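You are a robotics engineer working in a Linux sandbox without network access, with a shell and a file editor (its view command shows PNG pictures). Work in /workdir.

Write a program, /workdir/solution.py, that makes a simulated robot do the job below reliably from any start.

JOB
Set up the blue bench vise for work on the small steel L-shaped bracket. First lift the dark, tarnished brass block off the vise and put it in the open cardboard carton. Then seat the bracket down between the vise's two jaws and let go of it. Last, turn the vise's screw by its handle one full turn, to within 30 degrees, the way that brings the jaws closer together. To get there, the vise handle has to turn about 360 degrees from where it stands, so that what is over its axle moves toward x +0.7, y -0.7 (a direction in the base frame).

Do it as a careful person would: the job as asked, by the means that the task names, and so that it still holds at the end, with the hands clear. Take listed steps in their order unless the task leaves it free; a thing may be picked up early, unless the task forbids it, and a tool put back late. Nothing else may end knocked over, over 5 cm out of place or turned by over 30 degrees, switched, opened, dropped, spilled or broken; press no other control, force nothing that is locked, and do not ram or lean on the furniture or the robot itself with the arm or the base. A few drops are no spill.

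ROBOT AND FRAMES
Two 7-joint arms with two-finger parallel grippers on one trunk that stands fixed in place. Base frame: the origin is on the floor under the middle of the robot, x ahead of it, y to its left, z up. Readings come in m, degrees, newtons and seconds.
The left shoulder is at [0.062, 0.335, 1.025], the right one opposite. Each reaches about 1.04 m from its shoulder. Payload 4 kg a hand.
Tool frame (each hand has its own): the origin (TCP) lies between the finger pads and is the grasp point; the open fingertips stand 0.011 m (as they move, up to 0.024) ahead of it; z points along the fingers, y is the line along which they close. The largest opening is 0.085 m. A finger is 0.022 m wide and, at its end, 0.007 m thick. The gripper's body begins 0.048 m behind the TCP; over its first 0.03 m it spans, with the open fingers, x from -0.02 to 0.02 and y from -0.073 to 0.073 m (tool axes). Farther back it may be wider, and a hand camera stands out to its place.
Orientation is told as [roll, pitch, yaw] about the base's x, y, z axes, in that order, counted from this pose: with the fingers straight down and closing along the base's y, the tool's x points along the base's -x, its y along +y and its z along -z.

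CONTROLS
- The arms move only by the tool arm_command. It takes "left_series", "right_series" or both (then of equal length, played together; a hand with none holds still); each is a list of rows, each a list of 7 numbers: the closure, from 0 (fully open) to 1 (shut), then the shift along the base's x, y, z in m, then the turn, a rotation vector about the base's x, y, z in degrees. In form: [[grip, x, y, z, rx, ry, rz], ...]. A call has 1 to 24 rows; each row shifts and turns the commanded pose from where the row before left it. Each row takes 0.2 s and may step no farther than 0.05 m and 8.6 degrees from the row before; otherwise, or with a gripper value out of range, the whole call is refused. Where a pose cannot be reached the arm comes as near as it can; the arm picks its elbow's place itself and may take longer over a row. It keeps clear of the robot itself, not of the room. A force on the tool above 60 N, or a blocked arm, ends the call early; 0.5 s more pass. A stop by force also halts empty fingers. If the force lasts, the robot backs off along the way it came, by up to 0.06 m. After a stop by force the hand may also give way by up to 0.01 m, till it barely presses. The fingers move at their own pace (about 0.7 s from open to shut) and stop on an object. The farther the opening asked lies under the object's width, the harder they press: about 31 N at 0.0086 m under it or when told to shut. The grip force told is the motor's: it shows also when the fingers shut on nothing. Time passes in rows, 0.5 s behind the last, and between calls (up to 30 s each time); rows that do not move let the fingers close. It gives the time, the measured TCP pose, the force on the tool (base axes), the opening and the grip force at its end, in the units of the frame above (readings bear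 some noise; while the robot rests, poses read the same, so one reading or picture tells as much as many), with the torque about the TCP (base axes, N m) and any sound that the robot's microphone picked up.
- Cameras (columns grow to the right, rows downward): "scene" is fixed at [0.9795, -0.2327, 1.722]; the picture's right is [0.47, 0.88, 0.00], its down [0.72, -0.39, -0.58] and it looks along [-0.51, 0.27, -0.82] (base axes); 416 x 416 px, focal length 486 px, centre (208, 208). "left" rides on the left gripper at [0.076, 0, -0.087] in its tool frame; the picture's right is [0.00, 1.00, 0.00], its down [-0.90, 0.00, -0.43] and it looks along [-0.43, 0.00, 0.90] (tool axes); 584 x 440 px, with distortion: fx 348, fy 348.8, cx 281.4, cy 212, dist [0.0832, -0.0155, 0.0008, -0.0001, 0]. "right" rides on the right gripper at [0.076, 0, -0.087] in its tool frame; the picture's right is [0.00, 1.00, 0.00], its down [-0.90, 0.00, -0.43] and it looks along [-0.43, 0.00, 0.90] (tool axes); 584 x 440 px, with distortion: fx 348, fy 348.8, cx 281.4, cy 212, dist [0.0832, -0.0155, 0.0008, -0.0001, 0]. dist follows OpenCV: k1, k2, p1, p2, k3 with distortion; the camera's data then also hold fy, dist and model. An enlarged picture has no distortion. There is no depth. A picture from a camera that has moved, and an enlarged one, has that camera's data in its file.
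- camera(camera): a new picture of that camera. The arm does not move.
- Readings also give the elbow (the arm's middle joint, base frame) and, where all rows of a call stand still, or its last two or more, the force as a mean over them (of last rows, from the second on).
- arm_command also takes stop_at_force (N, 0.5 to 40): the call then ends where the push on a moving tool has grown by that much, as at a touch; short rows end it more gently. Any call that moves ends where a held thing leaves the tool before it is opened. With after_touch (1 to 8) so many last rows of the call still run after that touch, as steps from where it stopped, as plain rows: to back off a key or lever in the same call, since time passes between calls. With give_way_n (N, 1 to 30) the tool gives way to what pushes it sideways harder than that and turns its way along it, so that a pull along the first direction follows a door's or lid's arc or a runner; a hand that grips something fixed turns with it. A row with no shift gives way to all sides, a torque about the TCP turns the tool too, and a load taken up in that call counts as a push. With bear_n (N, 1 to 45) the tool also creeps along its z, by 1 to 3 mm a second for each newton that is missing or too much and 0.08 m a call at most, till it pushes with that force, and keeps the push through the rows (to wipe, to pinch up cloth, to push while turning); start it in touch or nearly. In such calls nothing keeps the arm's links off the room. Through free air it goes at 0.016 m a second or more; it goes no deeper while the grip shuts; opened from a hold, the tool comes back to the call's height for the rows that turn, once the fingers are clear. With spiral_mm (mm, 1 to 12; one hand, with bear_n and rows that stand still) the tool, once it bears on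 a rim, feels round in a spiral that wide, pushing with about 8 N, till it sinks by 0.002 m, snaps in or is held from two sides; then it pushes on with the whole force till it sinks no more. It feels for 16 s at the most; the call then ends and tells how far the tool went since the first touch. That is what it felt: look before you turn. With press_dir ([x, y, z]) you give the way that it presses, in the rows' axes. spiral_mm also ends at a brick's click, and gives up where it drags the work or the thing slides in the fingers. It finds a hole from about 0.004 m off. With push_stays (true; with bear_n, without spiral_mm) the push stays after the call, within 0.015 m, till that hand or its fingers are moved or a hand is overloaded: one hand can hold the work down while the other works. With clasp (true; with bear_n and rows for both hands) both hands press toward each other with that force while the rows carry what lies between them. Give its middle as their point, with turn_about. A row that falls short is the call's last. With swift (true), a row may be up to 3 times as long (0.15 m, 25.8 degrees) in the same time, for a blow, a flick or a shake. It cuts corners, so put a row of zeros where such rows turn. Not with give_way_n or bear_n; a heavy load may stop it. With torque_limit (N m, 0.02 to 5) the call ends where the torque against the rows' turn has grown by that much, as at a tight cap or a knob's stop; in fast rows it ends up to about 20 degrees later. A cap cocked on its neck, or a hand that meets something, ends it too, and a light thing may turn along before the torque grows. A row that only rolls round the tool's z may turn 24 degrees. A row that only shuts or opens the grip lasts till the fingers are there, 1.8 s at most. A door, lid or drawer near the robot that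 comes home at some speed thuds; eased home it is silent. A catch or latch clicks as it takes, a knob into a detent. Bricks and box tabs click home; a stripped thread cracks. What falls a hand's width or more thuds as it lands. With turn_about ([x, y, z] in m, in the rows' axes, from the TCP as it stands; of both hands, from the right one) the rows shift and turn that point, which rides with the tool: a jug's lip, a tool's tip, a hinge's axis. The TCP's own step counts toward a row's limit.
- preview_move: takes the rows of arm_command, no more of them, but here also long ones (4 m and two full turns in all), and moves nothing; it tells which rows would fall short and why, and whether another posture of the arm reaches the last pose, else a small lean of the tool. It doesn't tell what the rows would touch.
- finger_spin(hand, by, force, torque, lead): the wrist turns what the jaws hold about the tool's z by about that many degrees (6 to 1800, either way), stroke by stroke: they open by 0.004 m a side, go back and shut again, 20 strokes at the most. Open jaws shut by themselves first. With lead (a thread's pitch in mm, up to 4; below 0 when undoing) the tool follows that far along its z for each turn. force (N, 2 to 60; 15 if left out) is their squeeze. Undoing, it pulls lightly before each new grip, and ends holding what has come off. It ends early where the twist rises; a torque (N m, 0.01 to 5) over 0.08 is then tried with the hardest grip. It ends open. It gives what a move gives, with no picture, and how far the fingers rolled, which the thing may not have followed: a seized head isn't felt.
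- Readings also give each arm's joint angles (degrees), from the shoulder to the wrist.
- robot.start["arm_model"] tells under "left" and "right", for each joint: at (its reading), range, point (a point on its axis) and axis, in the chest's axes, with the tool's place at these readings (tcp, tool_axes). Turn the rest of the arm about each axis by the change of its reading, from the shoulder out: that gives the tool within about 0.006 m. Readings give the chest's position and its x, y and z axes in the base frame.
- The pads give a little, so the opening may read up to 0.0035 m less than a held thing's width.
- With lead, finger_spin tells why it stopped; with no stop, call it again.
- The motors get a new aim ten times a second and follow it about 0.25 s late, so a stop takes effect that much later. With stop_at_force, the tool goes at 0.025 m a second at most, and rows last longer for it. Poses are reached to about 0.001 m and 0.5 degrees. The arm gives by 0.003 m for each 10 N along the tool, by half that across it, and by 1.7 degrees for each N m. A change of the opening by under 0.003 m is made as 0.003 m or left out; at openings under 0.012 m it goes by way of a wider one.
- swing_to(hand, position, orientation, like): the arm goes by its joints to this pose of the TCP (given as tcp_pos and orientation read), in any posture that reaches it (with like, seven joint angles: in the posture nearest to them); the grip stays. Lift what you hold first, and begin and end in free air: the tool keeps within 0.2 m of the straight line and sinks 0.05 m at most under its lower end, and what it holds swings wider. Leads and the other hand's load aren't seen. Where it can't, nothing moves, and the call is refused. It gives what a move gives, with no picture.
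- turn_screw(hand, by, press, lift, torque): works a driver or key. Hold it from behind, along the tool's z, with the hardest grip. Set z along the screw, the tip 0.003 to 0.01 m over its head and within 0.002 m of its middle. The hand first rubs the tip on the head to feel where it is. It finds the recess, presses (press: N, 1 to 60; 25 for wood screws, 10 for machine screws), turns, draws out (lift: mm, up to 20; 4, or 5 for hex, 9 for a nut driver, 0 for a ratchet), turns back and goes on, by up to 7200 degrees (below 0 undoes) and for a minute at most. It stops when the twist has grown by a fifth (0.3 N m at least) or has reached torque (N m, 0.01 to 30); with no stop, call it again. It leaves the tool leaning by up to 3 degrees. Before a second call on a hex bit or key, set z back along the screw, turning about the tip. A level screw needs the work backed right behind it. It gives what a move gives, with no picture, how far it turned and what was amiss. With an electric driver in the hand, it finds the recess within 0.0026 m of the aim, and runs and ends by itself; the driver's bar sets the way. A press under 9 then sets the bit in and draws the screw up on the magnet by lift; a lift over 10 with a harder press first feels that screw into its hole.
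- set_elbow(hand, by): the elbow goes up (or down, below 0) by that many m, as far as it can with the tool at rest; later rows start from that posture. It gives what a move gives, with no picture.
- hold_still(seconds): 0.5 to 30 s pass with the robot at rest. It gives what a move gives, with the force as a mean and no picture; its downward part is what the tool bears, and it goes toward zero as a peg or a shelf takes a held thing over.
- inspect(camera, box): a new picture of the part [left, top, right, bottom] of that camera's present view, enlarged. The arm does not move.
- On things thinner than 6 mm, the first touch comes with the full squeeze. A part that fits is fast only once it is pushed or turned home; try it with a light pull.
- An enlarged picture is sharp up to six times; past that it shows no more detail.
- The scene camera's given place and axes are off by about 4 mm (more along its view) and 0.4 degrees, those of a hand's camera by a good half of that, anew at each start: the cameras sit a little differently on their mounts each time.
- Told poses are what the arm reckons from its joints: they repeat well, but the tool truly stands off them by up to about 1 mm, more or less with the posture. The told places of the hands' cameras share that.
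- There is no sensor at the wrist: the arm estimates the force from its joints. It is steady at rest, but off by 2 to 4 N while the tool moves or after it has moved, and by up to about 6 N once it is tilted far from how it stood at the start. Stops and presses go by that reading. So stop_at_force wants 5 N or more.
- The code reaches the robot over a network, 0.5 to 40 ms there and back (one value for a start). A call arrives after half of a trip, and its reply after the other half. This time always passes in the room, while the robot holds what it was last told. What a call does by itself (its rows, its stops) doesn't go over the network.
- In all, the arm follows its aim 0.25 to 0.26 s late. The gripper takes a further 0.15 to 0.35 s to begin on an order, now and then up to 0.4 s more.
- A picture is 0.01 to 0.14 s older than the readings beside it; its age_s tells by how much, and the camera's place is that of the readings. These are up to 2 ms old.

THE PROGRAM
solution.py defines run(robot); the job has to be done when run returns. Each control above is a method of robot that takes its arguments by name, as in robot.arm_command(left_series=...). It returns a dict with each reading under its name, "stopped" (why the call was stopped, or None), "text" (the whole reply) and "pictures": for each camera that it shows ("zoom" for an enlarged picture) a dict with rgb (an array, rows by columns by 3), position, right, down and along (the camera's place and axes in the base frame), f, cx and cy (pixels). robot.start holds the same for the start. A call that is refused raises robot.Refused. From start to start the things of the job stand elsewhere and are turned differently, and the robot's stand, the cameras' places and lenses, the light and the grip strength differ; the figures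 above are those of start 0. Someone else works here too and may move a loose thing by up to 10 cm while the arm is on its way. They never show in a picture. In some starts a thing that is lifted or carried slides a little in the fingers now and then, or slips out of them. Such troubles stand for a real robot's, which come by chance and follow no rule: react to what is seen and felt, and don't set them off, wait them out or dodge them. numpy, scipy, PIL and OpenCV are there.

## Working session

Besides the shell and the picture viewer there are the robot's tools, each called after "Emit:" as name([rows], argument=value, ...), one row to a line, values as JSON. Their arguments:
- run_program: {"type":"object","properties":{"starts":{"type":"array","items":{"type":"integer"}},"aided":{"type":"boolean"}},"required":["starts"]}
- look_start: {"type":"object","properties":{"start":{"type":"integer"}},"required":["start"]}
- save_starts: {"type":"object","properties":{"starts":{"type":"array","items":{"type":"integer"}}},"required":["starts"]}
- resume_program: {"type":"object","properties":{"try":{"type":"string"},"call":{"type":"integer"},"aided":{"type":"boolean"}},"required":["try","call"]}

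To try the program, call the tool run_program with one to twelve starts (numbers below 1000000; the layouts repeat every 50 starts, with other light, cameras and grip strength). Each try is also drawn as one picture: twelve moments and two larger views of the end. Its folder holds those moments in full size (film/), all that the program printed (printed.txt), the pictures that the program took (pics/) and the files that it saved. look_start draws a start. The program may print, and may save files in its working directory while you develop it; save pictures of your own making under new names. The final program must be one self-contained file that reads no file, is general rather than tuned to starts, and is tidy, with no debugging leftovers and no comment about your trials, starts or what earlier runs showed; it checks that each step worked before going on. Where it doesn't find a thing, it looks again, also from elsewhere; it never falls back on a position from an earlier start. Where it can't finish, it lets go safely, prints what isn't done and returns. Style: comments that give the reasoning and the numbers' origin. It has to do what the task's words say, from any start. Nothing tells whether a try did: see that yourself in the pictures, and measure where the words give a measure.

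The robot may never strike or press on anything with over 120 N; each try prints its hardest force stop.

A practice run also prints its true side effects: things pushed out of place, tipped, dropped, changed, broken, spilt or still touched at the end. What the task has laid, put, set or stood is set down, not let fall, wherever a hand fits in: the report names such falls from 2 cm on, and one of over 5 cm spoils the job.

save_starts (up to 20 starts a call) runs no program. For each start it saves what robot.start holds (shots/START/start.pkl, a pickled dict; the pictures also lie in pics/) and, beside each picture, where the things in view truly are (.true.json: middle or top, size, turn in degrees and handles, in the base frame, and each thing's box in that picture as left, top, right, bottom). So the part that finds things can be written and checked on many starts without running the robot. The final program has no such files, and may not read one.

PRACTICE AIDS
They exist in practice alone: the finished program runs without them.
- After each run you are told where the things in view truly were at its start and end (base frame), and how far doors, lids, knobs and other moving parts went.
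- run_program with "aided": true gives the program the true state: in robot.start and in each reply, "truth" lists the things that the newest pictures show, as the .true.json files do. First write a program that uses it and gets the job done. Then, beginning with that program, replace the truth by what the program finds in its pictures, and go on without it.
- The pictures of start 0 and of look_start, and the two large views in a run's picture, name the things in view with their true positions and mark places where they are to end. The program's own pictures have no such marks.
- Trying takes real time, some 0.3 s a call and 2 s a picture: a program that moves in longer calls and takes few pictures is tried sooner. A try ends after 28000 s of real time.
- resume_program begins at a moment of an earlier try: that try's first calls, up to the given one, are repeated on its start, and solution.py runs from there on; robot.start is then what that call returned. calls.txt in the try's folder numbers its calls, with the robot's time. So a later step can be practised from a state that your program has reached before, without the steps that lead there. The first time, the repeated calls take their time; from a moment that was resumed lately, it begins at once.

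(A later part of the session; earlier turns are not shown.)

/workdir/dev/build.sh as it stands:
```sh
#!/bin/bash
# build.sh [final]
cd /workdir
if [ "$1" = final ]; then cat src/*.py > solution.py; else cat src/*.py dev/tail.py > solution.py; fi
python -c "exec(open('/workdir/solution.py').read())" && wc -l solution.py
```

```bash
cd /workdir; export OMP_NUM_THREADS=1
(timeout 570 python dev/t_plan.py side 24 0 1 2 3 4 5 6 7 8 9 10 11 12 13 14 15 16 > /tmp/p1 2>&1 &  timeout 570 python dev/t_plan.py side 17 18 19 20 21 22 23 25 26 27 28 29 30 31 32 33 34 > /tmp/p2 2>&1; wait); cat /tmp/p1 /tmp/p2
```

```text
24 side dir315 direct l w2 c5.5 L58 (-0.08,0.22)side | l w2 c17.6 L69 (-0.01,-0.00) 35s
     direct l w2 c5.5 L58 (-0.08,0.22)side | l w2 c17.6 L69 (-0.01,-0.00)
     source r w2 c2.9 L44 (-0.16,0.13) | r w2 c2.8 L37 (-0.00,-0.00)
     after r w2 c69.6 L63 (-0.08,0.23)side | r w2 c734.0 L51 (-0.22,0.14)
     source l w2 c3.8 L47 (-0.17,0.20)side | l w2 c19.6 L69 (-0.01,-0.00)
     after l w2 c3.9 L60 (-0.08,0.23)side | l w2 c3.8 L55 (-0.15,0.14)side
0 side dir315 STAGED l w2 c1.0 L6 (-0.25,-0.01)side | l w2 c1.8 L75 (-0.16,0.07) 17s
     direct r w2 c1.5 L4 (-0.25,-0.01)side | r w2 c4.2 L18 (-0.00,0.00)side
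     source r w2 c0.5 L19 (-0.26,0.02) | r w2 c0.6 L21 (-0.00,0.00)
     after l w2 c1.0 L6 (-0.25,-0.01)side | l w2 c1.8 L75 (-0.16,0.07)
1 side dir0 direct l w2 c1.1 L1 (-0.02,0.15)side | l w2 c2.0 L1 (-0.00,0.00)side 6s
2 side dir315 STAGED l w2 c1.2 L5 (-0.18,0.03)side | l w2 c2.8 L68 (-0.18,0.03) 29s
     direct l w2 c1.0 L5 (-0.18,0.03)side | l w2 c6.7 L22 (-0.00,-0.00)side
     source r w2 c0.6 L24 (-0.17,0.02) | r w2 c0.9 L22 (0.00,0.00)
     after l w2 c1.2 L5 (-0.18,0.03)side | l w2 c2.8 L68 (-0.18,0.03)
     source l w2 c2.5 L21 (-0.17,0.02)side | l w2 c5.9 L22 (-0.00,-0.00)side
     after l w2 c0.7 L0 (-0.18,0.03)side | l w2 c1.8 L2 (-0.21,0.10)side
3 side dir0 direct l w2 c0.7 L0 (-0.19,0.05)side | l w2 c2.0 L1 (0.00,0.00)side 5s
4 side dir315 STAGED l w2 c2.6 L40 (-0.07,0.18)side | l w2 c0.4 L48 (-0.27,0.11) 27s
     direct r w2 c3.2 L65 (-0.07,0.18)side | r w2 c3.9 L17 (-0.00,0.01)
     source r w2 c0.6 L27 (-0.11,0.10) | r w2 c0.6 L22 (-0.00,0.00)
     after l w2 c2.6 L40 (-0.07,0.18)side | l w2 c0.4 L48 (-0.27,0.11)
     source r w2 c2.3 L10 (-0.19,0.02)side | r w2 c3.9 L20 (-0.00,0.00)side
     after l w2 c2.6 L38 (-0.07,0.18)side | l w2 c2.0 L33 (-0.30,0.05)side
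5 side dir315 STAGED l w2 c2.8 L51 (-0.22,0.09)side | l w2 c0.7 L33 (-0.32,0.07) 27s
     direct l w2 c4.2 L58 (-0.22,0.09)side | l w2 c7.2 L30 (-0.00,0.00)
     source r w2 c1.7 L37 (-0.22,0.07) | r w2 c1.9 L33 (-0.00,0.00)
     after l w2 c2.8 L51 (-0.22,0.09)side | l w2 c0.7 L33 (-0.32,0.07)
     source r w2 c3.8 L40 (-0.15,0.02)side | r w2 c6.5 L31 (-0.00,0.01)
     after l w2 c2.6 L40 (-0.22,0.09)side | l w2 c1.2 L48 (-0.25,0.08)
6 side dir315 STAGED l w2 c2.0 L7 (-0.15,0.04)side | l w2 c3.7 L75 (-0.16,0.04) 28s
     direct l w2 c2.6 L22 (-0.15,0.04)side | l w2 c7.4 L34 (0.00,0.00)side
     source r w2 c0.9 L22 (-0.15,0.04) | r w2 c1.2 L25 (-0.00,0.00)
     after l w2 c2.0 L7 (-0.15,0.04)side | l w2 c3.7 L75 (-0.16,0.04)
     source r w2 c2.8 L39 (-0.20,0.02)side | r w2 c6.6 L23 (-0.00,0.00)side
     after l w2 c1.3 L13 (-0.15,0.04)side | l w2 c2.3 L16 (-0.16,0.11)side
7 side dir315 STAGED l w2 c1.1 L5 (-0.19,0.08)side | l w2 c2.1 L6 (-0.18,0.02)side 31s
     direct l w2 c1.7 L16 (-0.19,0.08)side | l w2 c7.3 L32 (0.00,0.00)side
     source r w2 c0.6 L20 (-0.17,0.08) | r w2 c0.6 L19 (0.00,-0.00)
     after l w2 c4.4 L1 (-0.19,0.08)side | l w2 c2.3 L75 (-0.13,0.07)
     source r w2 c2.3 L9 (-0.20,0.02)side | r w2 c3.9 L19 (-0.00,-0.00)side
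     after l w2 c1.1 L5 (-0.19,0.08)side | l w2 c2.1 L6 (-0.18,0.02)side
8 side dir0 direct l w2 c3.7 L4 (0.10,0.06)side | l w2 c2.0 L0 (-0.00,0.00)side 31s
     direct l w2 c3.7 L4 (0.10,0.06)side | l w2 c2.0 L0 (-0.00,0.00)side
     source l w2 c0.0 L0 (0.00,0.13) | l w2 c0.0 L0 (-0.00,-0.00)
     after l w2 c6.9 L19 (0.11,0.07)side | l w2 c1.8 L67 (-0.10,0.10)
     source l w2 c0.7 L0 (-0.01,0.14)side | l w2 c2.0 L1 (-0.00,0.00)side
     after l w2 c3.6 L3 (0.10,0.06)side | l w2 c1.5 L3 (-0.18,0.11)side
9 side dir315 STAGED l w2 c2.8 L48 (-0.16,0.10)side | l w2 c1.1 L35 (-0.23,0.02) 32s
     direct r w2 c7.5 L29 (-0.16,0.10)side | r w2 c13.1 L36 (-0.00,0.00)side
     source r w2 c1.3 L27 (-0.17,0.05) | r w2 c1.4 L29 (-0.00,0.00)
     after l w2 c2.8 L48 (-0.16,0.10)side | l w2 c1.1 L35 (-0.23,0.02)
     source r w2 c3.9 L49 (-0.17,0.10)side | r w2 c4.0 L27 (-0.00,0.01)
     after l w2 c2.6 L40 (-0.16,0.10)side | l w2 c0.6 L48 (-0.21,0.11)
10 side dir315 direct r w2 c3.5 L60 (-0.33,-0.01)side | r w2 c2.7 L21 (-0.00,0.01) 32s
     direct r w2 c3.5 L60 (-0.33,-0.01)side | r w2 c2.7 L21 (-0.00,0.01)
     source r w2 c0.8 L22 (-0.31,0.02) | r w2 c0.9 L25 (-0.00,0.00)
     after l w2 c3.9 L30 (-0.33,-0.01)side | l w2 c1.2 L50 (-0.26,0.05)
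     source r w2 c2.2 L14 (-0.33,0.02)side | r w2 c5.3 L24 (-0.00,0.00)side
     after l w2 c0.9 L0 (-0.33,-0.01)side | l w2 c2.0 L1 (-0.24,0.02)side
11 side dir315 STAGED l w2 c2.7 L51 (-0.21,0.12)side | l w2 c0.6 L33 (-0.24,0.07) 30s
     direct r w2 c4.0 L49 (-0.21,0.12)side | r w2 c3.2 L23 (0.00,0.01)
     source r w2 c0.6 L26 (-0.21,0.12) | r w2 c1.1 L23 (-0.00,0.00)
     after l w2 c2.7 L51 (-0.21,0.12)side | l w2 c0.6 L33 (-0.24,0.07)
     source r w2 c3.9 L49 (-0.22,0.20)side | r w2 c3.1 L25 (-0.00,0.01)
     after l w2 c2.6 L49 (-0.21,0.12)side | l w2 c0.6 L34 (-0.19,0.11)
12 side dir315 direct r w2 c3.8 L20 (-0.10,0.08)side | r w2 c4.9 L14 (-0.00,0.00)side 34s
     direct r w2 c3.8 L20 (-0.10,0.08)side | r w2 c4.9 L14 (-0.00,0.00)side
     source r w2 c0.5 L18 (-0.14,0.02) | r w2 c0.5 L21 (-0.00,0.00)
     after l w2 c56.1 L27 (-0.10,0.08)side | l w2 c159.5 L49 (-0.12,0.08)
     source r w2 c3.1 L35 (-0.09,0.13)side | r w2 c4.6 L20 (-0.00,0.00)side
     after l w2 c2.4 L18 (-0.10,0.08)side | l w2 c2.3 L20 (-0.10,0.12)side
13 side dir315 STAGED l w2 c2.6 L40 (-0.23,0.13)side | l w2 c0.6 L48 (-0.29,0.07) 26s
     direct l w2 c2.1 L22 (-0.23,0.13)side | l w2 c7.3 L34 (-0.00,0.00)side
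     source r w2 c0.9 L30 (-0.23,0.10) | r w2 c1.3 L26 (0.00,0.00)
     after l w2 c2.6 L40 (-0.23,0.13)side | l w2 c0.6 L48 (-0.29,0.07)
     source r w2 c3.9 L49 (-0.23,0.13)side | r w2 c3.3 L26 (0.00,0.01)
     after l w2 c1.0 L7 (-0.23,0.13)side | l w2 c1.7 L75 (-0.23,0.06)
14 side dir270 direct r w2 c5.4 L6 (0.09,0.09)side | r w2 c2.1 L1 (-0.00,0.00)side 35s
     direct r w2 c5.4 L6 (0.09,0.09)side | r w2 c2.1 L1 (-0.00,0.00)side
     source r w2 c0.0 L8 (-0.08,0.06) | r w2 c0.0 L6 (-0.00,-0.00)
     after r w2 c62.2 L57 (0.08,0.09)side | r w2 c95.0 L50 (-0.09,0.02)
     source r w2 c0.9 L1 (-0.08,0.05)side | r w2 c2.1 L1 (0.00,-0.00)side
     after r w2 c5.4 L7 (0.09,0.09)side | r w2 c1.9 L6 (-0.08,0.06)side
15 side dir270 direct r w2 c0.9 L3 (-0.08,0.02)side | r w2 c2.0 L0 (0.00,-0.00)side 6s
16 side dir315 STAGED l w2 c4.0 L10 (-0.49,0.04)side | l w2 c3.3 L75 (-0.16,0.06) 28s
     direct l w2 c2.2 L22 (-0.50,0.04)side | l w2 c7.3 L34 (-0.00,0.00)side
     source r w2 c1.1 L32 (-0.33,0.06) | r w2 c1.3 L27 (-0.00,0.00)
     after l w2 c4.0 L10 (-0.49,0.04)side | l w2 c3.3 L75 (-0.16,0.06)
     source r w2 c4.1 L49 (-0.37,0.09)side | r w2 c3.8 L27 (0.00,0.01)
     after l w2 c1.6 L13 (-0.50,0.04)side | l w2 c3.4 L8 (-0.30,0.09)side
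17 side dir315 STAGED l w2 c2.6 L52 (-0.10,0.17)side | l w2 c0.5 L33 (-0.29,0.09) 27s
     direct l w2 c6.8 L31 (-0.09,0.17)side | l w2 c7.5 L35 (-0.00,0.00)side
     source r w2 c0.9 L31 (-0.12,0.08) | r w2 c1.2 L26 (-0.00,0.00)
     after l w2 c2.6 L52 (-0.10,0.17)side | l w2 c0.5 L33 (-0.29,0.09)
     source r w2 c4.0 L49 (-0.09,0.13)side | r w2 c3.4 L26 (-0.00,0.01)
     after l w2 c2.6 L52 (-0.10,0.17)side | l w2 c0.6 L33 (-0.24,0.11)
18 side dir315 STAGED l w2 c0.8 L3 (-0.23,0.13)side | l w2 c2.1 L75 (-0.13,0.07) 18s
     direct l w2 c0.8 L0 (-0.23,0.13)side | l w2 c6.3 L20 (-0.00,-0.00)side
     source r w2 c0.4 L21 (-0.19,0.07) | r w2 c0.3 L18 (0.00,0.00)
     after l w2 c0.8 L3 (-0.23,0.13)side | l w2 c2.1 L75 (-0.13,0.07)
19 side dir315 direct r w2 c3.5 L47 (-0.11,0.15)side | r w2 c6.4 L25 (-0.00,0.00)side 32s
     direct r w2 c3.5 L47 (-0.11,0.15)side | r w2 c6.4 L25 (-0.00,0.00)side
     source r w2 c1.0 L33 (-0.11,0.09) | r w2 c1.3 L27 (-0.00,0.00)
     after l w2 c5.4 L22 (-0.11,0.15)side | l w2 c72.1 L91 (-0.10,0.02)
     source r w2 c3.1 L48 (-0.11,0.15)side | r w2 c6.6 L26 (-0.00,-0.00)side
     after l w2 c2.1 L27 (-0.11,0.15)side | l w2 c2.3 L28 (-0.12,0.11)side
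20 side dir315 STAGED l w2 c2.2 L18 (-0.10,0.02)side | l w2 c3.2 L15 (-0.23,0.08)side 29s
     direct r w2 c2.8 L39 (-0.10,0.02)side | r w2 c6.5 L23 (-0.00,0.00)side
     source r w2 c0.8 L22 (-0.14,0.02) | r w2 c1.2 L26 (0.00,0.00)
     after l w2 c10.9 L14 (-0.10,0.02)side | l w2 c9.4 L73 (-0.26,0.03)
     source r w2 c3.7 L49 (-0.20,0.02)side | r w2 c3.4 L25 (-0.00,0.01)
     after l w2 c2.2 L18 (-0.10,0.02)side | l w2 c3.2 L15 (-0.23,0.08)side
21 side dir315 STAGED l w2 c3.2 L50 (-0.07,0.27)side | l w2 c2.9 L44 (-0.21,0.02)side 28s
     direct l w2 c12.3 L36 (-0.07,0.27)side | l w2 c12.8 L32 (0.00,0.00)side
     source r w2 c1.2 L34 (-0.13,0.11) | r w2 c1.3 L28 (-0.00,0.00)
     after l w2 c79.0 L59 (-0.07,0.28)side | l w2 c0.8 L25 (-0.22,0.08)
     source r w2 c2.2 L16 (-0.19,0.02)side | r w2 c6.3 L28 (-0.00,0.00)side
     after l w2 c3.2 L50 (-0.07,0.27)side | l w2 c2.9 L44 (-0.21,0.02)side
22 side dir315 STAGED r w2 c2.9 L55 (-0.10,0.19)side | r w2 c4.2 L49 (-0.15,0.05)side 27s
     direct r w2 c18.0 L48 (-0.10,0.19)side | r w2 c10.2 L27 (-0.00,0.00)side
     source r w2 c1.8 L29 (-0.19,0.04) | r w2 c1.9 L33 (-0.00,0.00)
     after l w2 c24.3 L67 (-0.09,0.18)side | l w2 c86.5 L50 (-0.22,0.09)
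     source r w2 c4.2 L40 (-0.13,0.15)side | r w2 c6.8 L30 (-0.00,0.01)
     after r w2 c2.9 L55 (-0.10,0.19)side | r w2 c4.2 L49 (-0.15,0.05)side
23 side dir315 STAGED l w2 c6.3 L11 (-0.18,0.15)side | l w2 c2.7 L75 (-0.19,0.06) 27s
     direct l w2 c3.4 L22 (-0.19,0.15)side | l w2 c7.8 L35 (-0.00,0.00)side
     source r w2 c1.8 L39 (-0.20,0.09) | r w2 c2.0 L33 (-0.00,0.00)
     after l w2 c6.3 L11 (-0.18,0.15)side | l w2 c2.7 L75 (-0.19,0.06)
     source r w2 c4.2 L38 (-0.18,0.02)side | r w2 c5.7 L32 (-0.00,0.01)
     after l w2 c1.8 L19 (-0.19,0.15)side | l w2 c3.8 L15 (-0.28,0.04)side
25 side dir0 direct l w2 c0.7 L0 (-0.07,0.19)side | l w2 c2.0 L3 (0.00,0.00)side 5s
26 side dir315 STAGED l w2 c2.9 L7 (-0.20,0.16)side | l w2 c3.9 L75 (-0.12,0.06) 28s
     direct l w2 c3.8 L24 (-0.20,0.16)side | l w2 c7.2 L35 (-0.00,0.00)side
     source r w2 c1.0 L32 (-0.21,0.11) | r w2 c1.3 L26 (-0.00,0.00)
     after l w2 c2.9 L7 (-0.20,0.16)side | l w2 c3.9 L75 (-0.12,0.06)
     source r w2 c3.7 L51 (-0.23,0.10)side | r w2 c4.5 L26 (0.00,0.01)
     after l w2 c1.3 L13 (-0.20,0.16)side | l w2 c3.5 L10 (-0.27,0.11)side
27 side dir315 STAGED l w2 c2.5 L33 (-0.10,0.25)side | l w2 c2.2 L28 (-0.13,0.03)side 31s
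     direct l w2 c3.0 L28 (-0.10,0.25)side | l w2 c7.1 L35 (-0.00,0.00)side
     source r w2 c0.6 L27 (-0.10,0.11) | r w2 c0.5 L22 (-0.00,0.00)
     after r w2 c12.8 L47 (-0.09,0.25)side | r w2 c117.2 L94 (-0.18,0.02)
     source r w2 c1.9 L12 (-0.15,0.02)side | r w2 c4.2 L20 (0.00,0.00)side
     after l w2 c2.5 L33 (-0.10,0.25)side | l w2 c2.2 L28 (-0.13,0.03)side
28 side dir315 STAGED l w2 c2.6 L39 (-0.27,0.09)side | l w2 c0.8 L48 (-0.29,0.04) 32s
     direct l w2 c2.0 L22 (-0.27,0.09)side | l w2 c7.4 L34 (-0.00,0.00)side
     source r w2 c0.8 L22 (-0.27,0.04) | r w2 c1.2 L26 (-0.00,0.00)
     after l w2 c2.6 L39 (-0.27,0.09)side | l w2 c0.8 L48 (-0.29,0.04)
     source r w2 c3.7 L49 (-0.28,0.07)side | r w2 c3.3 L25 (-0.00,0.01)
     after l w2 c1.0 L6 (-0.27,0.09)side | l w2 c1.7 L75 (-0.22,0.06)
29 side dir315 STAGED l w2 c2.6 L39 (-0.19,0.02)side | l w2 c0.5 L48 (-0.24,0.06) 30s
     direct r w2 c2.7 L10 (-0.19,0.02)side | r w2 c3.1 L17 (-0.00,0.00)side
     source r w2 c0.3 L16 (-0.19,0.02) | r w2 c0.3 L18 (-0.00,-0.00)
     after l w2 c2.6 L39 (-0.19,0.02)side | l w2 c0.5 L48 (-0.24,0.06)
     source r w2 c2.3 L10 (-0.19,0.02)side | r w2 c3.2 L17 (-0.00,0.00)side
     after l w2 c0.7 L0 (-0.19,0.02)side | l w2 c1.8 L1 (-0.24,0.04)side
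30 side dir0 STAGED l w2 c2.6 L39 (0.06,0.24)side | l w2 c0.4 L48 (-0.23,0.11) 16s
     direct l w2 c2.7 L18 (0.06,0.24)side | l w2 c3.0 L5 (-0.00,0.00)side
     source l w2 c0.0 L8 (0.00,0.20) | l w2 c0.0 L6 (0.00,0.00)
     after l w2 c2.6 L39 (0.06,0.24)side | l w2 c0.4 L48 (-0.23,0.11)
31 side dir315 STAGED l w2 c2.6 L39 (-0.18,0.09)side | l w2 c0.7 L48 (-0.24,0.06) 28s
     direct r w2 c2.8 L22 (-0.18,0.09)side | r w2 c5.3 L24 (-0.00,0.00)side
     source r w2 c0.7 L22 (-0.19,0.07) | r w2 c1.0 L23 (-0.00,0.00)
     after l w2 c2.6 L39 (-0.18,0.09)side | l w2 c0.7 L48 (-0.24,0.06)
     source r w2 c1.8 L12 (-0.20,0.02)side | r w2 c5.2 L24 (-0.00,0.00)side
     after l w2 c1.5 L13 (-0.18,0.09)side | l w2 c1.9 L10 (-0.24,0.05)side
32 side dir315 STAGED l w2 c2.9 L67 (-0.20,0.31)side | l w2 c0.6 L20 (-0.22,0.05) 28s
     direct l w2 c3.4 L67 (-0.20,0.31)side | l w2 c4.9 L25 (-0.00,0.00)
     source r w2 c1.4 L36 (-0.19,0.09) | r w2 c1.5 L30 (-0.00,-0.00)
     after l w2 c2.9 L67 (-0.20,0.31)side | l w2 c0.6 L20 (-0.22,0.05)
     source l w2 c3.2 L66 (-0.20,0.02)side | l w2 c4.1 L25 (-0.00,0.00)
     after l w2 c2.9 L67 (-0.20,0.31)side | l w2 c0.3 L19 (-0.20,0.10)
33 side dir270 direct r w2 c1.8 L16 (-0.00,0.19)side | r w2 c2.6 L9 (-0.00,-0.00)side 5s
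34 side dir315 STAGED l w2 c3.7 L48 (-0.07,-0.00)side | l w2 c0.4 L39 (-0.20,0.07) 31s
     direct r w2 c4.7 L47 (-0.07,-0.00)side | r w2 c2.8 L23 (0.00,0.01)
     source r w2 c0.5 L24 (-0.09,0.02) | r w2 c0.6 L21 (-0.00,0.00)
     after l w2 c3.7 L48 (-0.07,-0.00)side | l w2 c0.4 L39 (-0.20,0.07)
     source r w2 c2.3 L11 (-0.20,0.02)side | r w2 c3.8 L18 (-0.00,0.00)side
     after l w2 c3.6 L49 (-0.07,-0.00)side | l w2 c2.5 L43 (-0.16,0.03)side
```

```bash
cd /workdir; dev/build.sh; cp -r src /tmp/src_013
```

```text
1675 solution.py
```

Emit:
run_program(starts=[24,6,62,77,69,59,60,63], aided=true)

```text
start 24: the program ran to its end; ended at 358 s after 122 calls; force stops 0; side effects: none; picture: runs/013_start24/film.png
truly, at the start (base frame, m): tarnished brass manifold middle [0.873, -0.074, 1.014], turned 45.0 degrees; empty pump carton middle [0.743, 0.102, 0.925], turned 108.0 degrees; corner brace middle [0.974, 0.145, 0.902], turned -109.0 degrees; vise jaws top [0.873, -0.074, 0.961], turned -45.0 degrees; vise handle middle [0.817, -0.153, 0.923], turned to 0.0 degrees (shut 0.0, open 2880.0)
truly, at the end (base frame, m): tarnished brass manifold middle [0.744, 0.094, 0.908], turned 17.0 degrees; empty pump carton middle [0.743, 0.102, 0.925], turned 108.0 degrees; corner brace middle [0.872, -0.077, 0.973], turned -144.0 degrees; vise jaws top [0.873, -0.074, 0.961], turned -45.0 degrees; vise handle middle [0.817, -0.153, 0.924], turned to 357.6 degrees (shut 0.0, open 2880.0)
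truly, parts that move: vise handle turns from 0 (shut) to 2880 (open) degrees: 0 at the start, 0 to 357.6 on the way, 357.6 at the end; vise jaw slides from 0 (shut) to 40 (open) mm: 0 at the start, 0 to 5 on the way, 5 at the end; aerator drawer slides from 0 (shut) to 110 (open) mm: 0 at the start, 0 to 0 on the way, 0 at the end; copper coupling drawer slides from 0 (shut) to 110 (open) mm: 0 at the start, 0 to 0 on the way, 0 at the end; tine cap drawer slides from 0 (shut) to 110 (open) mm: 0 at the start, 0 to 0 on the way, 0 at the end; pipe nipple drawer slides from 0 (shut) to 110 (open) mm: 0 at the start, 0 to 0 on the way, 0 at the end; rack wheel drawer slides from 0 (shut) to 110 (open) mm: 0 at the start, 0 to 0 on the way, 0 at the end; water heater dial turns from 0 (shut) to 240 (open) degrees: 120 at the start, 120 to 120 on the way, 120 at the end
Done: the block is in the carton, the bracket in the vise, and the screw turned.
END real 1258s cpu 168s calls 122 pictures 30 robot 358.2s elbow 1.16 force 13

start 6: the program ran to its end; ended at 300 s after 122 calls; force stops 0; side effects: none; picture: runs/013_start6/film.png
truly, at the start (base frame, m): tarnished brass manifold middle [0.803, -0.074, 1.014], turned 45.0 degrees; empty pump carton middle [0.646, 0.183, 0.925], turned -174.0 degrees; corner brace middle [0.723, 0.06, 0.902], turned 156.0 degrees; vise jaws top [0.803, -0.074, 0.961], turned -45.0 degrees; vise handle middle [0.746, -0.153, 0.923], turned to 0.0 degrees (shut 0.0, open 2880.0); hand vacuum power button middle [0.449, 0.506, 1.042], slid to -0.0 (shut 0.0, open 0.002)
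truly, at the end (base frame, m): tarnished brass manifold middle [0.64, 0.187, 0.908], turned 19.0 degrees; empty pump carton middle [0.646, 0.183, 0.925], turned -174.0 degrees; corner brace middle [0.802, -0.073, 0.973], turned -137.0 degrees; vise jaws top [0.803, -0.074, 0.961], turned -45.0 degrees; vise handle middle [0.746, -0.153, 0.923], turned to 359.7 degrees (shut 0.0, open 2880.0); hand vacuum power button middle [0.449, 0.506, 1.042], slid to -0.0 (shut 0.0, open 0.002); hand vacuum middle [0.392, 0.563, 0.966], turned -45.0 degrees
truly, parts that move: vise handle turns from 0 (shut) to 2880 (open) degrees: 0 at the start, 0 to 359.7 on the way, 359.7 at the end; hand vacuum power button slides from 0 (shut) to 2 (open) mm: -0 at the start, -0 to -0 on the way, -0 at the end; vise jaw slides from 0 (shut) to 40 (open) mm: 0 at the start, 0 to 5 on the way, 5 at the end; rack wheel drawer slides from 0 (shut) to 110 (open) mm: 0 at the start, 0 to 0 on the way, 0 at the end; copper cap drawer slides from 0 (shut) to 110 (open) mm: -0 at the start, -0 to -0 on the way, -0 at the end; tine cap drawer slides from 0 (shut) to 110 (open) mm: 0 at the start, 0 to 0 on the way, 0 at the end
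Trying again: the fingers did not close on the bracket as planned.
Trying again: the bracket slipped out of the fingers.
Done: the block is in the carton, the bracket in the vise, and the screw turned.
END real 1038s cpu 114s calls 122 pictures 32 robot 299.8s elbow 1.22 force 20

start 62: the program ran to its end; ended at 319 s after 122 calls; force stops 0; side effects: none; picture: runs/013_start62/film.png
truly, at the start (base frame, m): tarnished brass manifold middle [0.767, -0.11, 1.014], turned 45.0 degrees; empty pump carton middle [0.668, 0.091, 0.925], turned 86.0 degrees; corner brace middle [0.757, 0.015, 0.902], turned 53.0 degrees; vise jaws top [0.767, -0.11, 0.961], turned -45.0 degrees; vise handle middle [0.711, -0.189, 0.923], turned to 0.0 degrees (shut 0.0, open 2880.0)
truly, at the end (base frame, m): tarnished brass manifold middle [0.668, 0.082, 0.908], turned -3.0 degrees; empty pump carton middle [0.668, 0.091, 0.925], turned 86.0 degrees; corner brace middle [0.768, -0.111, 0.973], turned 44.0 degrees; vise jaws top [0.767, -0.11, 0.961], turned -45.0 degrees; vise handle middle [0.711, -0.189, 0.924], turned to 356.6 degrees (shut 0.0, open 2880.0); hand vacuum middle [0.357, 0.527, 0.966], turned -45.0 degrees; fender washer drawer middle [0.452, 0.85, 0.984], slid to 0.0 (shut 0.0, open 0.11); wire nut drawer middle [0.523, 0.778, 0.914], slid to -0.0 (shut 0.0, open 0.11); corner brace drawer middle [0.452, 0.85, 0.914], slid to 0.0 (shut 0.0, open 0.11)
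truly, parts that move: vise handle turns from 0 (shut) to 2880 (open) degrees: 0 at the start, 0 to 356.6 on the way, 356.6 at the end; fender washer drawer slides from 0 (shut) to 110 (open) mm: 0 at the start, 0 to 0 on the way, 0 at the end; wire nut drawer slides from 0 (shut) to 110 (open) mm: -0 at the start, -0 to -0 on the way, -0 at the end; corner brace drawer slides from 0 (shut) to 110 (open) mm: 0 at the start, 0 to 0 on the way, 0 at the end; vise jaw slides from 0 (shut) to 40 (open) mm: 0 at the start, 0 to 5 on the way, 5 at the end; rack wheel drawer slides from 0 (shut) to 110 (open) mm: 0 at the start, 0 to 0 on the way, 0 at the end; tine cap drawer slides from 0 (shut) to 110 (open) mm: 0 at the start, 0 to 0 on the way, 0 at the end; aerator drawer slides from 0 (shut) to 110 (open) mm: 0 at the start, 0 to 0 on the way, 0 at the end
Done: the block is in the carton, the bracket in the vise, and the screw turned.
END real 1128s cpu 120s calls 122 pictures 30 robot 319.4s elbow 1.24 force 21

start 77: the program ran to its end; ended at 353 s after 116 calls; force stops 0; side effects: none; picture: runs/013_start77/film.png
truly, at the start (base frame, m): tarnished brass manifold middle [0.767, -0.11, 1.014], turned 45.0 degrees; empty pump carton middle [0.638, 0.127, 0.925], turned 69.0 degrees; corner brace middle [0.873, 0.136, 0.902], turned 100.0 degrees; vise jaws top [0.767, -0.11, 0.961], turned -45.0 degrees; vise handle middle [0.711, -0.189, 0.923], turned to 0.0 degrees (shut 0.0, open 2880.0); hand vacuum middle [0.357, 0.527, 0.966], turned -45.0 degrees
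truly, at the end (base frame, m): tarnished brass manifold middle [0.638, 0.124, 0.908], turned -20.0 degrees; empty pump carton middle [0.637, 0.126, 0.925], turned 69.0 degrees; corner brace middle [0.771, -0.107, 0.973], turned 133.0 degrees; vise jaws top [0.767, -0.11, 0.961], turned -45.0 degrees; vise handle middle [0.711, -0.189, 0.924], turned to 357.0 degrees (shut 0.0, open 2880.0); hand vacuum middle [0.357, 0.527, 0.966], turned -45.0 degrees; coin cell drawer middle [0.523, 0.778, 1.199], slid to 0.0 (shut 0.0, open 0.11); thermostat disc drawer middle [0.452, 0.85, 1.199], slid to 0.0 (shut 0.0, open 0.11); machine screw drawer middle [0.523, 0.778, 1.124], slid to 0.0 (shut 0.0, open 0.11); wood screw drawer middle [0.452, 0.85, 1.124], slid to 0.0 (shut 0.0, open 0.11); penlight cell drawer middle [0.595, 0.707, 1.199], slid to -0.0 (shut 0.0, open 0.11); capacitor drawer middle [0.595, 0.707, 1.269], slid to 0.0 (shut 0.0, open 0.11); hex bolt drawer middle [0.595, 0.707, 1.124], slid to -0.0 (shut 0.0, open 0.11); wing nut drawer middle [0.523, 0.778, 1.054], slid to 0.0 (shut 0.0, open 0.11); hex nut drawer middle [0.452, 0.85, 1.054], slid to -0.0 (shut 0.0, open 0.11); cap nut drawer middle [0.595, 0.707, 1.054], slid to 0.0 (shut 0.0, open 0.11)
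truly, parts that move: vise handle turns from 0 (shut) to 2880 (open) degrees: 0 at the start, 0 to 357 on the way, 357 at the end; coin cell drawer slides from 0 (shut) to 110 (open) mm: 0 at the start, 0 to 0 on the way, 0 at the end; penlight cell drawer slides from 0 (shut) to 110 (open) mm: -0 at the start, -0 to -0 on the way, -0 at the end; capacitor drawer slides from 0 (shut) to 110 (open) mm: 0 at the start, 0 to 0 on the way, 0 at the end; machine screw drawer slides from 0 (shut) to 110 (open) mm: 0 at the start, 0 to 0 on the way, 0 at the end; hex bolt drawer slides from 0 (shut) to 110 (open) mm: -0 at the start, -0 to -0 on the way, -0 at the end; thermostat disc drawer slides from 0 (shut) to 110 (open) mm: 0 at the start, 0 to 0 on the way, 0 at the end; ground screw drawer slides from 0 (shut) to 110 (open) mm: 0 at the start, 0 to 0 on the way, 0 at the end
  !!MISSED bracket left #61
Trying again: the bracket does not lie as it seemed to.
  !!MISSED bracket left #65
Done: the block is in the carton, the bracket in the vise, and the screw turned.
END real 1262s cpu 172s calls 116 pictures 36 robot 353.5s elbow 1.17 force 16

start 69: the program ran to its end; ended at 308 s after 116 calls; force stops 0; side effects: none; picture: runs/013_start69/film.png
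truly, at the start (base frame, m): tarnished brass manifold middle [0.803, -0.074, 1.014], turned 45.0 degrees; empty pump carton middle [0.647, 0.104, 0.925], turned 61.0 degrees; corner brace middle [0.832, 0.114, 0.902], turned 159.0 degrees; vise handle middle [0.746, -0.153, 0.923], turned to 0.0 degrees (shut 0.0, open 2880.0)
truly, at the end (base frame, m): tarnished brass manifold middle [0.645, 0.096, 0.908], turned 58.0 degrees; empty pump carton middle [0.648, 0.105, 0.925], turned 61.0 degrees; corner brace middle [0.801, -0.078, 0.973], turned -135.0 degrees; vise jaws top [0.803, -0.074, 0.961], turned -45.0 degrees; vise handle middle [0.746, -0.153, 0.924], turned to 358.0 degrees (shut 0.0, open 2880.0); hand vacuum middle [0.392, 0.563, 0.966], turned -45.0 degrees; machine screw drawer middle [0.559, 0.813, 1.124], slid to 0.0 (shut 0.0, open 0.11); wood screw drawer middle [0.487, 0.885, 1.124], slid to 0.0 (shut 0.0, open 0.11); hex bolt drawer middle [0.63, 0.742, 1.124], slid to -0.0 (shut 0.0, open 0.11); wing nut drawer middle [0.559, 0.813, 1.054], slid to 0.0 (shut 0.0, open 0.11); hex nut drawer middle [0.487, 0.885, 1.054], slid to -0.0 (shut 0.0, open 0.11); cap nut drawer middle [0.63, 0.742, 1.054], slid to 0.0 (shut 0.0, open 0.11); ground screw drawer middle [0.701, 0.671, 1.199], slid to 0.0 (shut 0.0, open 0.11); wall anchor drawer middle [0.559, 0.813, 0.984], slid to -0.0 (shut 0.0, open 0.11); fender washer drawer middle [0.487, 0.885, 0.984], slid to 0.0 (shut 0.0, open 0.11); carriage bolt drawer middle [0.701, 0.671, 1.124], slid to -0.0 (shut 0.0, open 0.11)
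truly, parts that move: vise handle turns from 0 (shut) to 2880 (open) degrees: 0 at the start, 0 to 358 on the way, 358 at the end; hex bolt drawer slides from 0 (shut) to 110 (open) mm: -0 at the start, -0 to -0 on the way, -0 at the end; machine screw drawer slides from 0 (shut) to 110 (open) mm: 0 at the start, 0 to 0 on the way, 0 at the end; wood screw drawer slides from 0 (shut) to 110 (open) mm: 0 at the start, 0 to 0 on the way, 0 at the end; wing nut drawer slides from 0 (shut) to 110 (open) mm: 0 at the start, 0 to 0 on the way, 0 at the end; hex nut drawer slides from 0 (shut) to 110 (open) mm: -0 at the start, -0 to -0 on the way, -0 at the end; cap nut drawer slides from 0 (shut) to 110 (open) mm: 0 at the start, 0 to 0 on the way, 0 at the end; wall anchor drawer slides from 0 (shut) to 110 (open) mm: -0 at the start, -0 to -0 on the way, -0 at the end
  !!MISSED bracket right #23
  !!MISSED bracket right #29
Trying again: the bracket does not lie as it seemed to.
Done: the block is in the carton, the bracket in the vise, and the screw turned.
END real 1127s cpu 132s calls 116 pictures 38 robot 308.4s elbow 1.17 force 14

start 59: the program ran to its end; ended at 240 s after 96 calls; force stops 0; side effects: none; picture: runs/013_start59/film.png
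truly, at the start (base frame, m): tarnished brass manifold middle [0.838, -0.11, 1.014], turned 45.0 degrees; empty pump carton middle [0.627, 0.225, 0.925], turned -101.0 degrees; corner brace middle [0.794, 0.077, 0.902], turned -111.0 degrees; vise jaws top [0.838, -0.11, 0.961], turned -45.0 degrees; vise handle middle [0.781, -0.189, 0.923], turned to 0.0 degrees (shut 0.0, open 2880.0)
truly, at the end (base frame, m): tarnished brass manifold middle [0.631, 0.222, 0.908], turned 70.0 degrees; empty pump carton middle [0.627, 0.226, 0.925], turned -101.0 degrees; corner brace middle [0.836, -0.113, 0.973], turned -138.0 degrees; vise jaws top [0.838, -0.11, 0.961], turned -45.0 degrees; vise handle middle [0.781, -0.189, 0.924], turned to 356.9 degrees (shut 0.0, open 2880.0); hand vacuum middle [0.427, 0.527, 0.966], turned -45.0 degrees
truly, parts that move: vise handle turns from 0 (shut) to 2880 (open) degrees: 0 at the start, 0 to 356.9 on the way, 356.9 at the end; vise jaw slides from 0 (shut) to 40 (open) mm: 0 at the start, 0 to 5 on the way, 5 at the end; aerator drawer slides from 0 (shut) to 110 (open) mm: 0 at the start, 0 to 0 on the way, 0 at the end; rack wheel drawer slides from 0 (shut) to 110 (open) mm: 0 at the start, 0 to 0 on the way, 0 at the end; copper cap drawer slides from 0 (shut) to 110 (open) mm: -0 at the start, -0 to -0 on the way, -0 at the end; water heater dial turns from 0 (shut) to 240 (open) degrees: 120 at the start, 120 to 120 on the way, 120 at the end
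Done: the block is in the carton, the bracket in the vise, and the screw turned.
END real 844s cpu 88s calls 96 pictures 28 robot 239.9s elbow 1.19 force 17

start 60: the program ran to its end; ended at 233 s after 98 calls; force stops 0; side effects: none; picture: runs/013_start60/film.png
truly, at the start (base frame, m): tarnished brass manifold middle [0.767, -0.039, 1.014], turned 45.0 degrees; empty pump carton middle [0.518, 0.314, 0.925], turned 58.0 degrees; corner brace middle [0.525, 0.186, 0.902], turned 172.0 degrees; vise jaws top [0.767, -0.039, 0.961], turned -45.0 degrees; vise handle middle [0.711, -0.118, 0.923], turned to 0.0 degrees (shut 0.0, open 2880.0)
truly, at the end (base frame, m): tarnished brass manifold middle [0.513, 0.31, 0.908], turned 56.0 degrees; empty pump carton middle [0.518, 0.315, 0.925], turned 58.0 degrees; corner brace middle [0.767, -0.037, 0.973], turned -137.0 degrees; vise jaws top [0.767, -0.039, 0.961], turned -45.0 degrees; vise handle middle [0.711, -0.118, 0.925], turned to 353.9 degrees (shut 0.0, open 2880.0); hand vacuum middle [0.357, 0.598, 0.966], turned -45.0 degrees
truly, parts that move: vise handle turns from 0 (shut) to 2880 (open) degrees: 0 at the start, 0 to 353.9 on the way, 353.9 at the end; vise jaw slides from 0 (shut) to 40 (open) mm: 0 at the start, 0 to 4.9 on the way, 4.9 at the end; copper cap drawer slides from 0 (shut) to 110 (open) mm: -0 at the start, -0 to -0 on the way, -0 at the end; aerator drawer slides from 0 (shut) to 110 (open) mm: 0 at the start, 0 to 0 on the way, 0 at the end; rack wheel drawer slides from 0 (shut) to 110 (open) mm: 0 at the start, 0 to 0 on the way, 0 at the end; water heater dial turns from 0 (shut) to 240 (open) degrees: 120 at the start, 120 to 120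 on the way, 120 at the end
  !!MISSED bracket right #23
Done: the block is in the carton, the bracket in the vise, and the screw turned.
END real 861s cpu 85s calls 98 pictures 30 robot 233.0s elbow 1.25 force 12

start 63: the program ran to its end; ended at 314 s after 119 calls; force stops 0; side effects: none; picture: runs/013_start63/film.png
truly, at the start (base frame, m): tarnished brass manifold middle [0.803, -0.074, 1.014], turned 45.0 degrees; empty pump carton middle [0.47, 0.267, 0.925], turned -29.0 degrees; corner brace middle [0.735, 0.183, 0.902], turned 71.0 degrees; vise jaws top [0.803, -0.074, 0.961], turned -45.0 degrees; vise handle middle [0.746, -0.153, 0.923], turned to 0.0 degrees (shut 0.0, open 2880.0); hand vacuum power button middle [0.449, 0.506, 1.042], slid to -0.0 (shut 0.0, open 0.002)
truly, at the end (base frame, m): tarnished brass manifold middle [0.472, 0.268, 0.908], turned 61.0 degrees; empty pump carton middle [0.47, 0.267, 0.925], turned -29.0 degrees; corner brace middle [0.801, -0.074, 0.973], turned 44.0 degrees; vise jaws top [0.803, -0.074, 0.961], turned -45.0 degrees; hand vacuum power button middle [0.449, 0.506, 1.042], slid to -0.0 (shut 0.0, open 0.002); hand vacuum middle [0.392, 0.563, 0.966], turned -45.0 degrees; coin cell drawer middle [0.559, 0.813, 1.199], slid to 0.0 (shut 0.0, open 0.11); small relay drawer middle [0.559, 0.813, 1.269], slid to -0.0 (shut 0.0, open 0.11); thermostat disc drawer middle [0.487, 0.885, 1.199], slid to 0.0 (shut 0.0, open 0.11); plug fuse drawer middle [0.487, 0.885, 1.269], slid to 0.0 (shut 0.0, open 0.11); machine screw drawer middle [0.559, 0.813, 1.124], slid to 0.0 (shut 0.0, open 0.11); wood screw drawer middle [0.487, 0.885, 1.124], slid to 0.0 (shut 0.0, open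 0.11); lever connector drawer middle [0.559, 0.813, 1.339], slid to -0.0 (shut 0.0, open 0.11); butt connector drawer middle [0.487, 0.885, 1.339], slid to 0.0 (shut 0.0, open 0.11); penlight cell drawer middle [0.63, 0.742, 1.199], slid to -0.0 (shut 0.0, open 0.11); capacitor drawer middle [0.63, 0.742, 1.269], slid to 0.0 (shut 0.0, open 0.11)
truly, parts that move: vise handle turns from 0 (shut) to 2880 (open) degrees: 0 at the start, 0 to 354.4 on the way, 354.4 at the end; hand vacuum power button slides from 0 (shut) to 2 (open) mm: -0 at the start, -0 to -0 on the way, -0 at the end; coin cell drawer slides from 0 (shut) to 110 (open) mm: 0 at the start, 0 to 0 on the way, 0 at the end; penlight cell drawer slides from 0 (shut) to 110 (open) mm: -0 at the start, -0 to -0 on the way, -0 at the end; small relay drawer slides from 0 (shut) to 110 (open) mm: -0 at the start, -0 to -0 on the way, -0 at the end; capacitor drawer slides from 0 (shut) to 110 (open) mm: 0 at the start, 0 to 0 on the way, 0 at the end; machine screw drawer slides from 0 (shut) to 110 (open) mm: 0 at the start, 0 to 0 on the way, 0 at the end; hex bolt drawer slides from 0 (shut) to 110 (open) mm: -0 at the start, -0 to -0 on the way, -0 at the end
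  !!MISSED bracket right #22
  !!MISSED bracket right #27
  !!MISSED bracket scene #59
Done: the block is in the carton, the bracket in the vise, and the screw turned.
END real 1143s cpu 132s calls 119 pictures 39 robot 314.3s elbow 1.22 force 15
```

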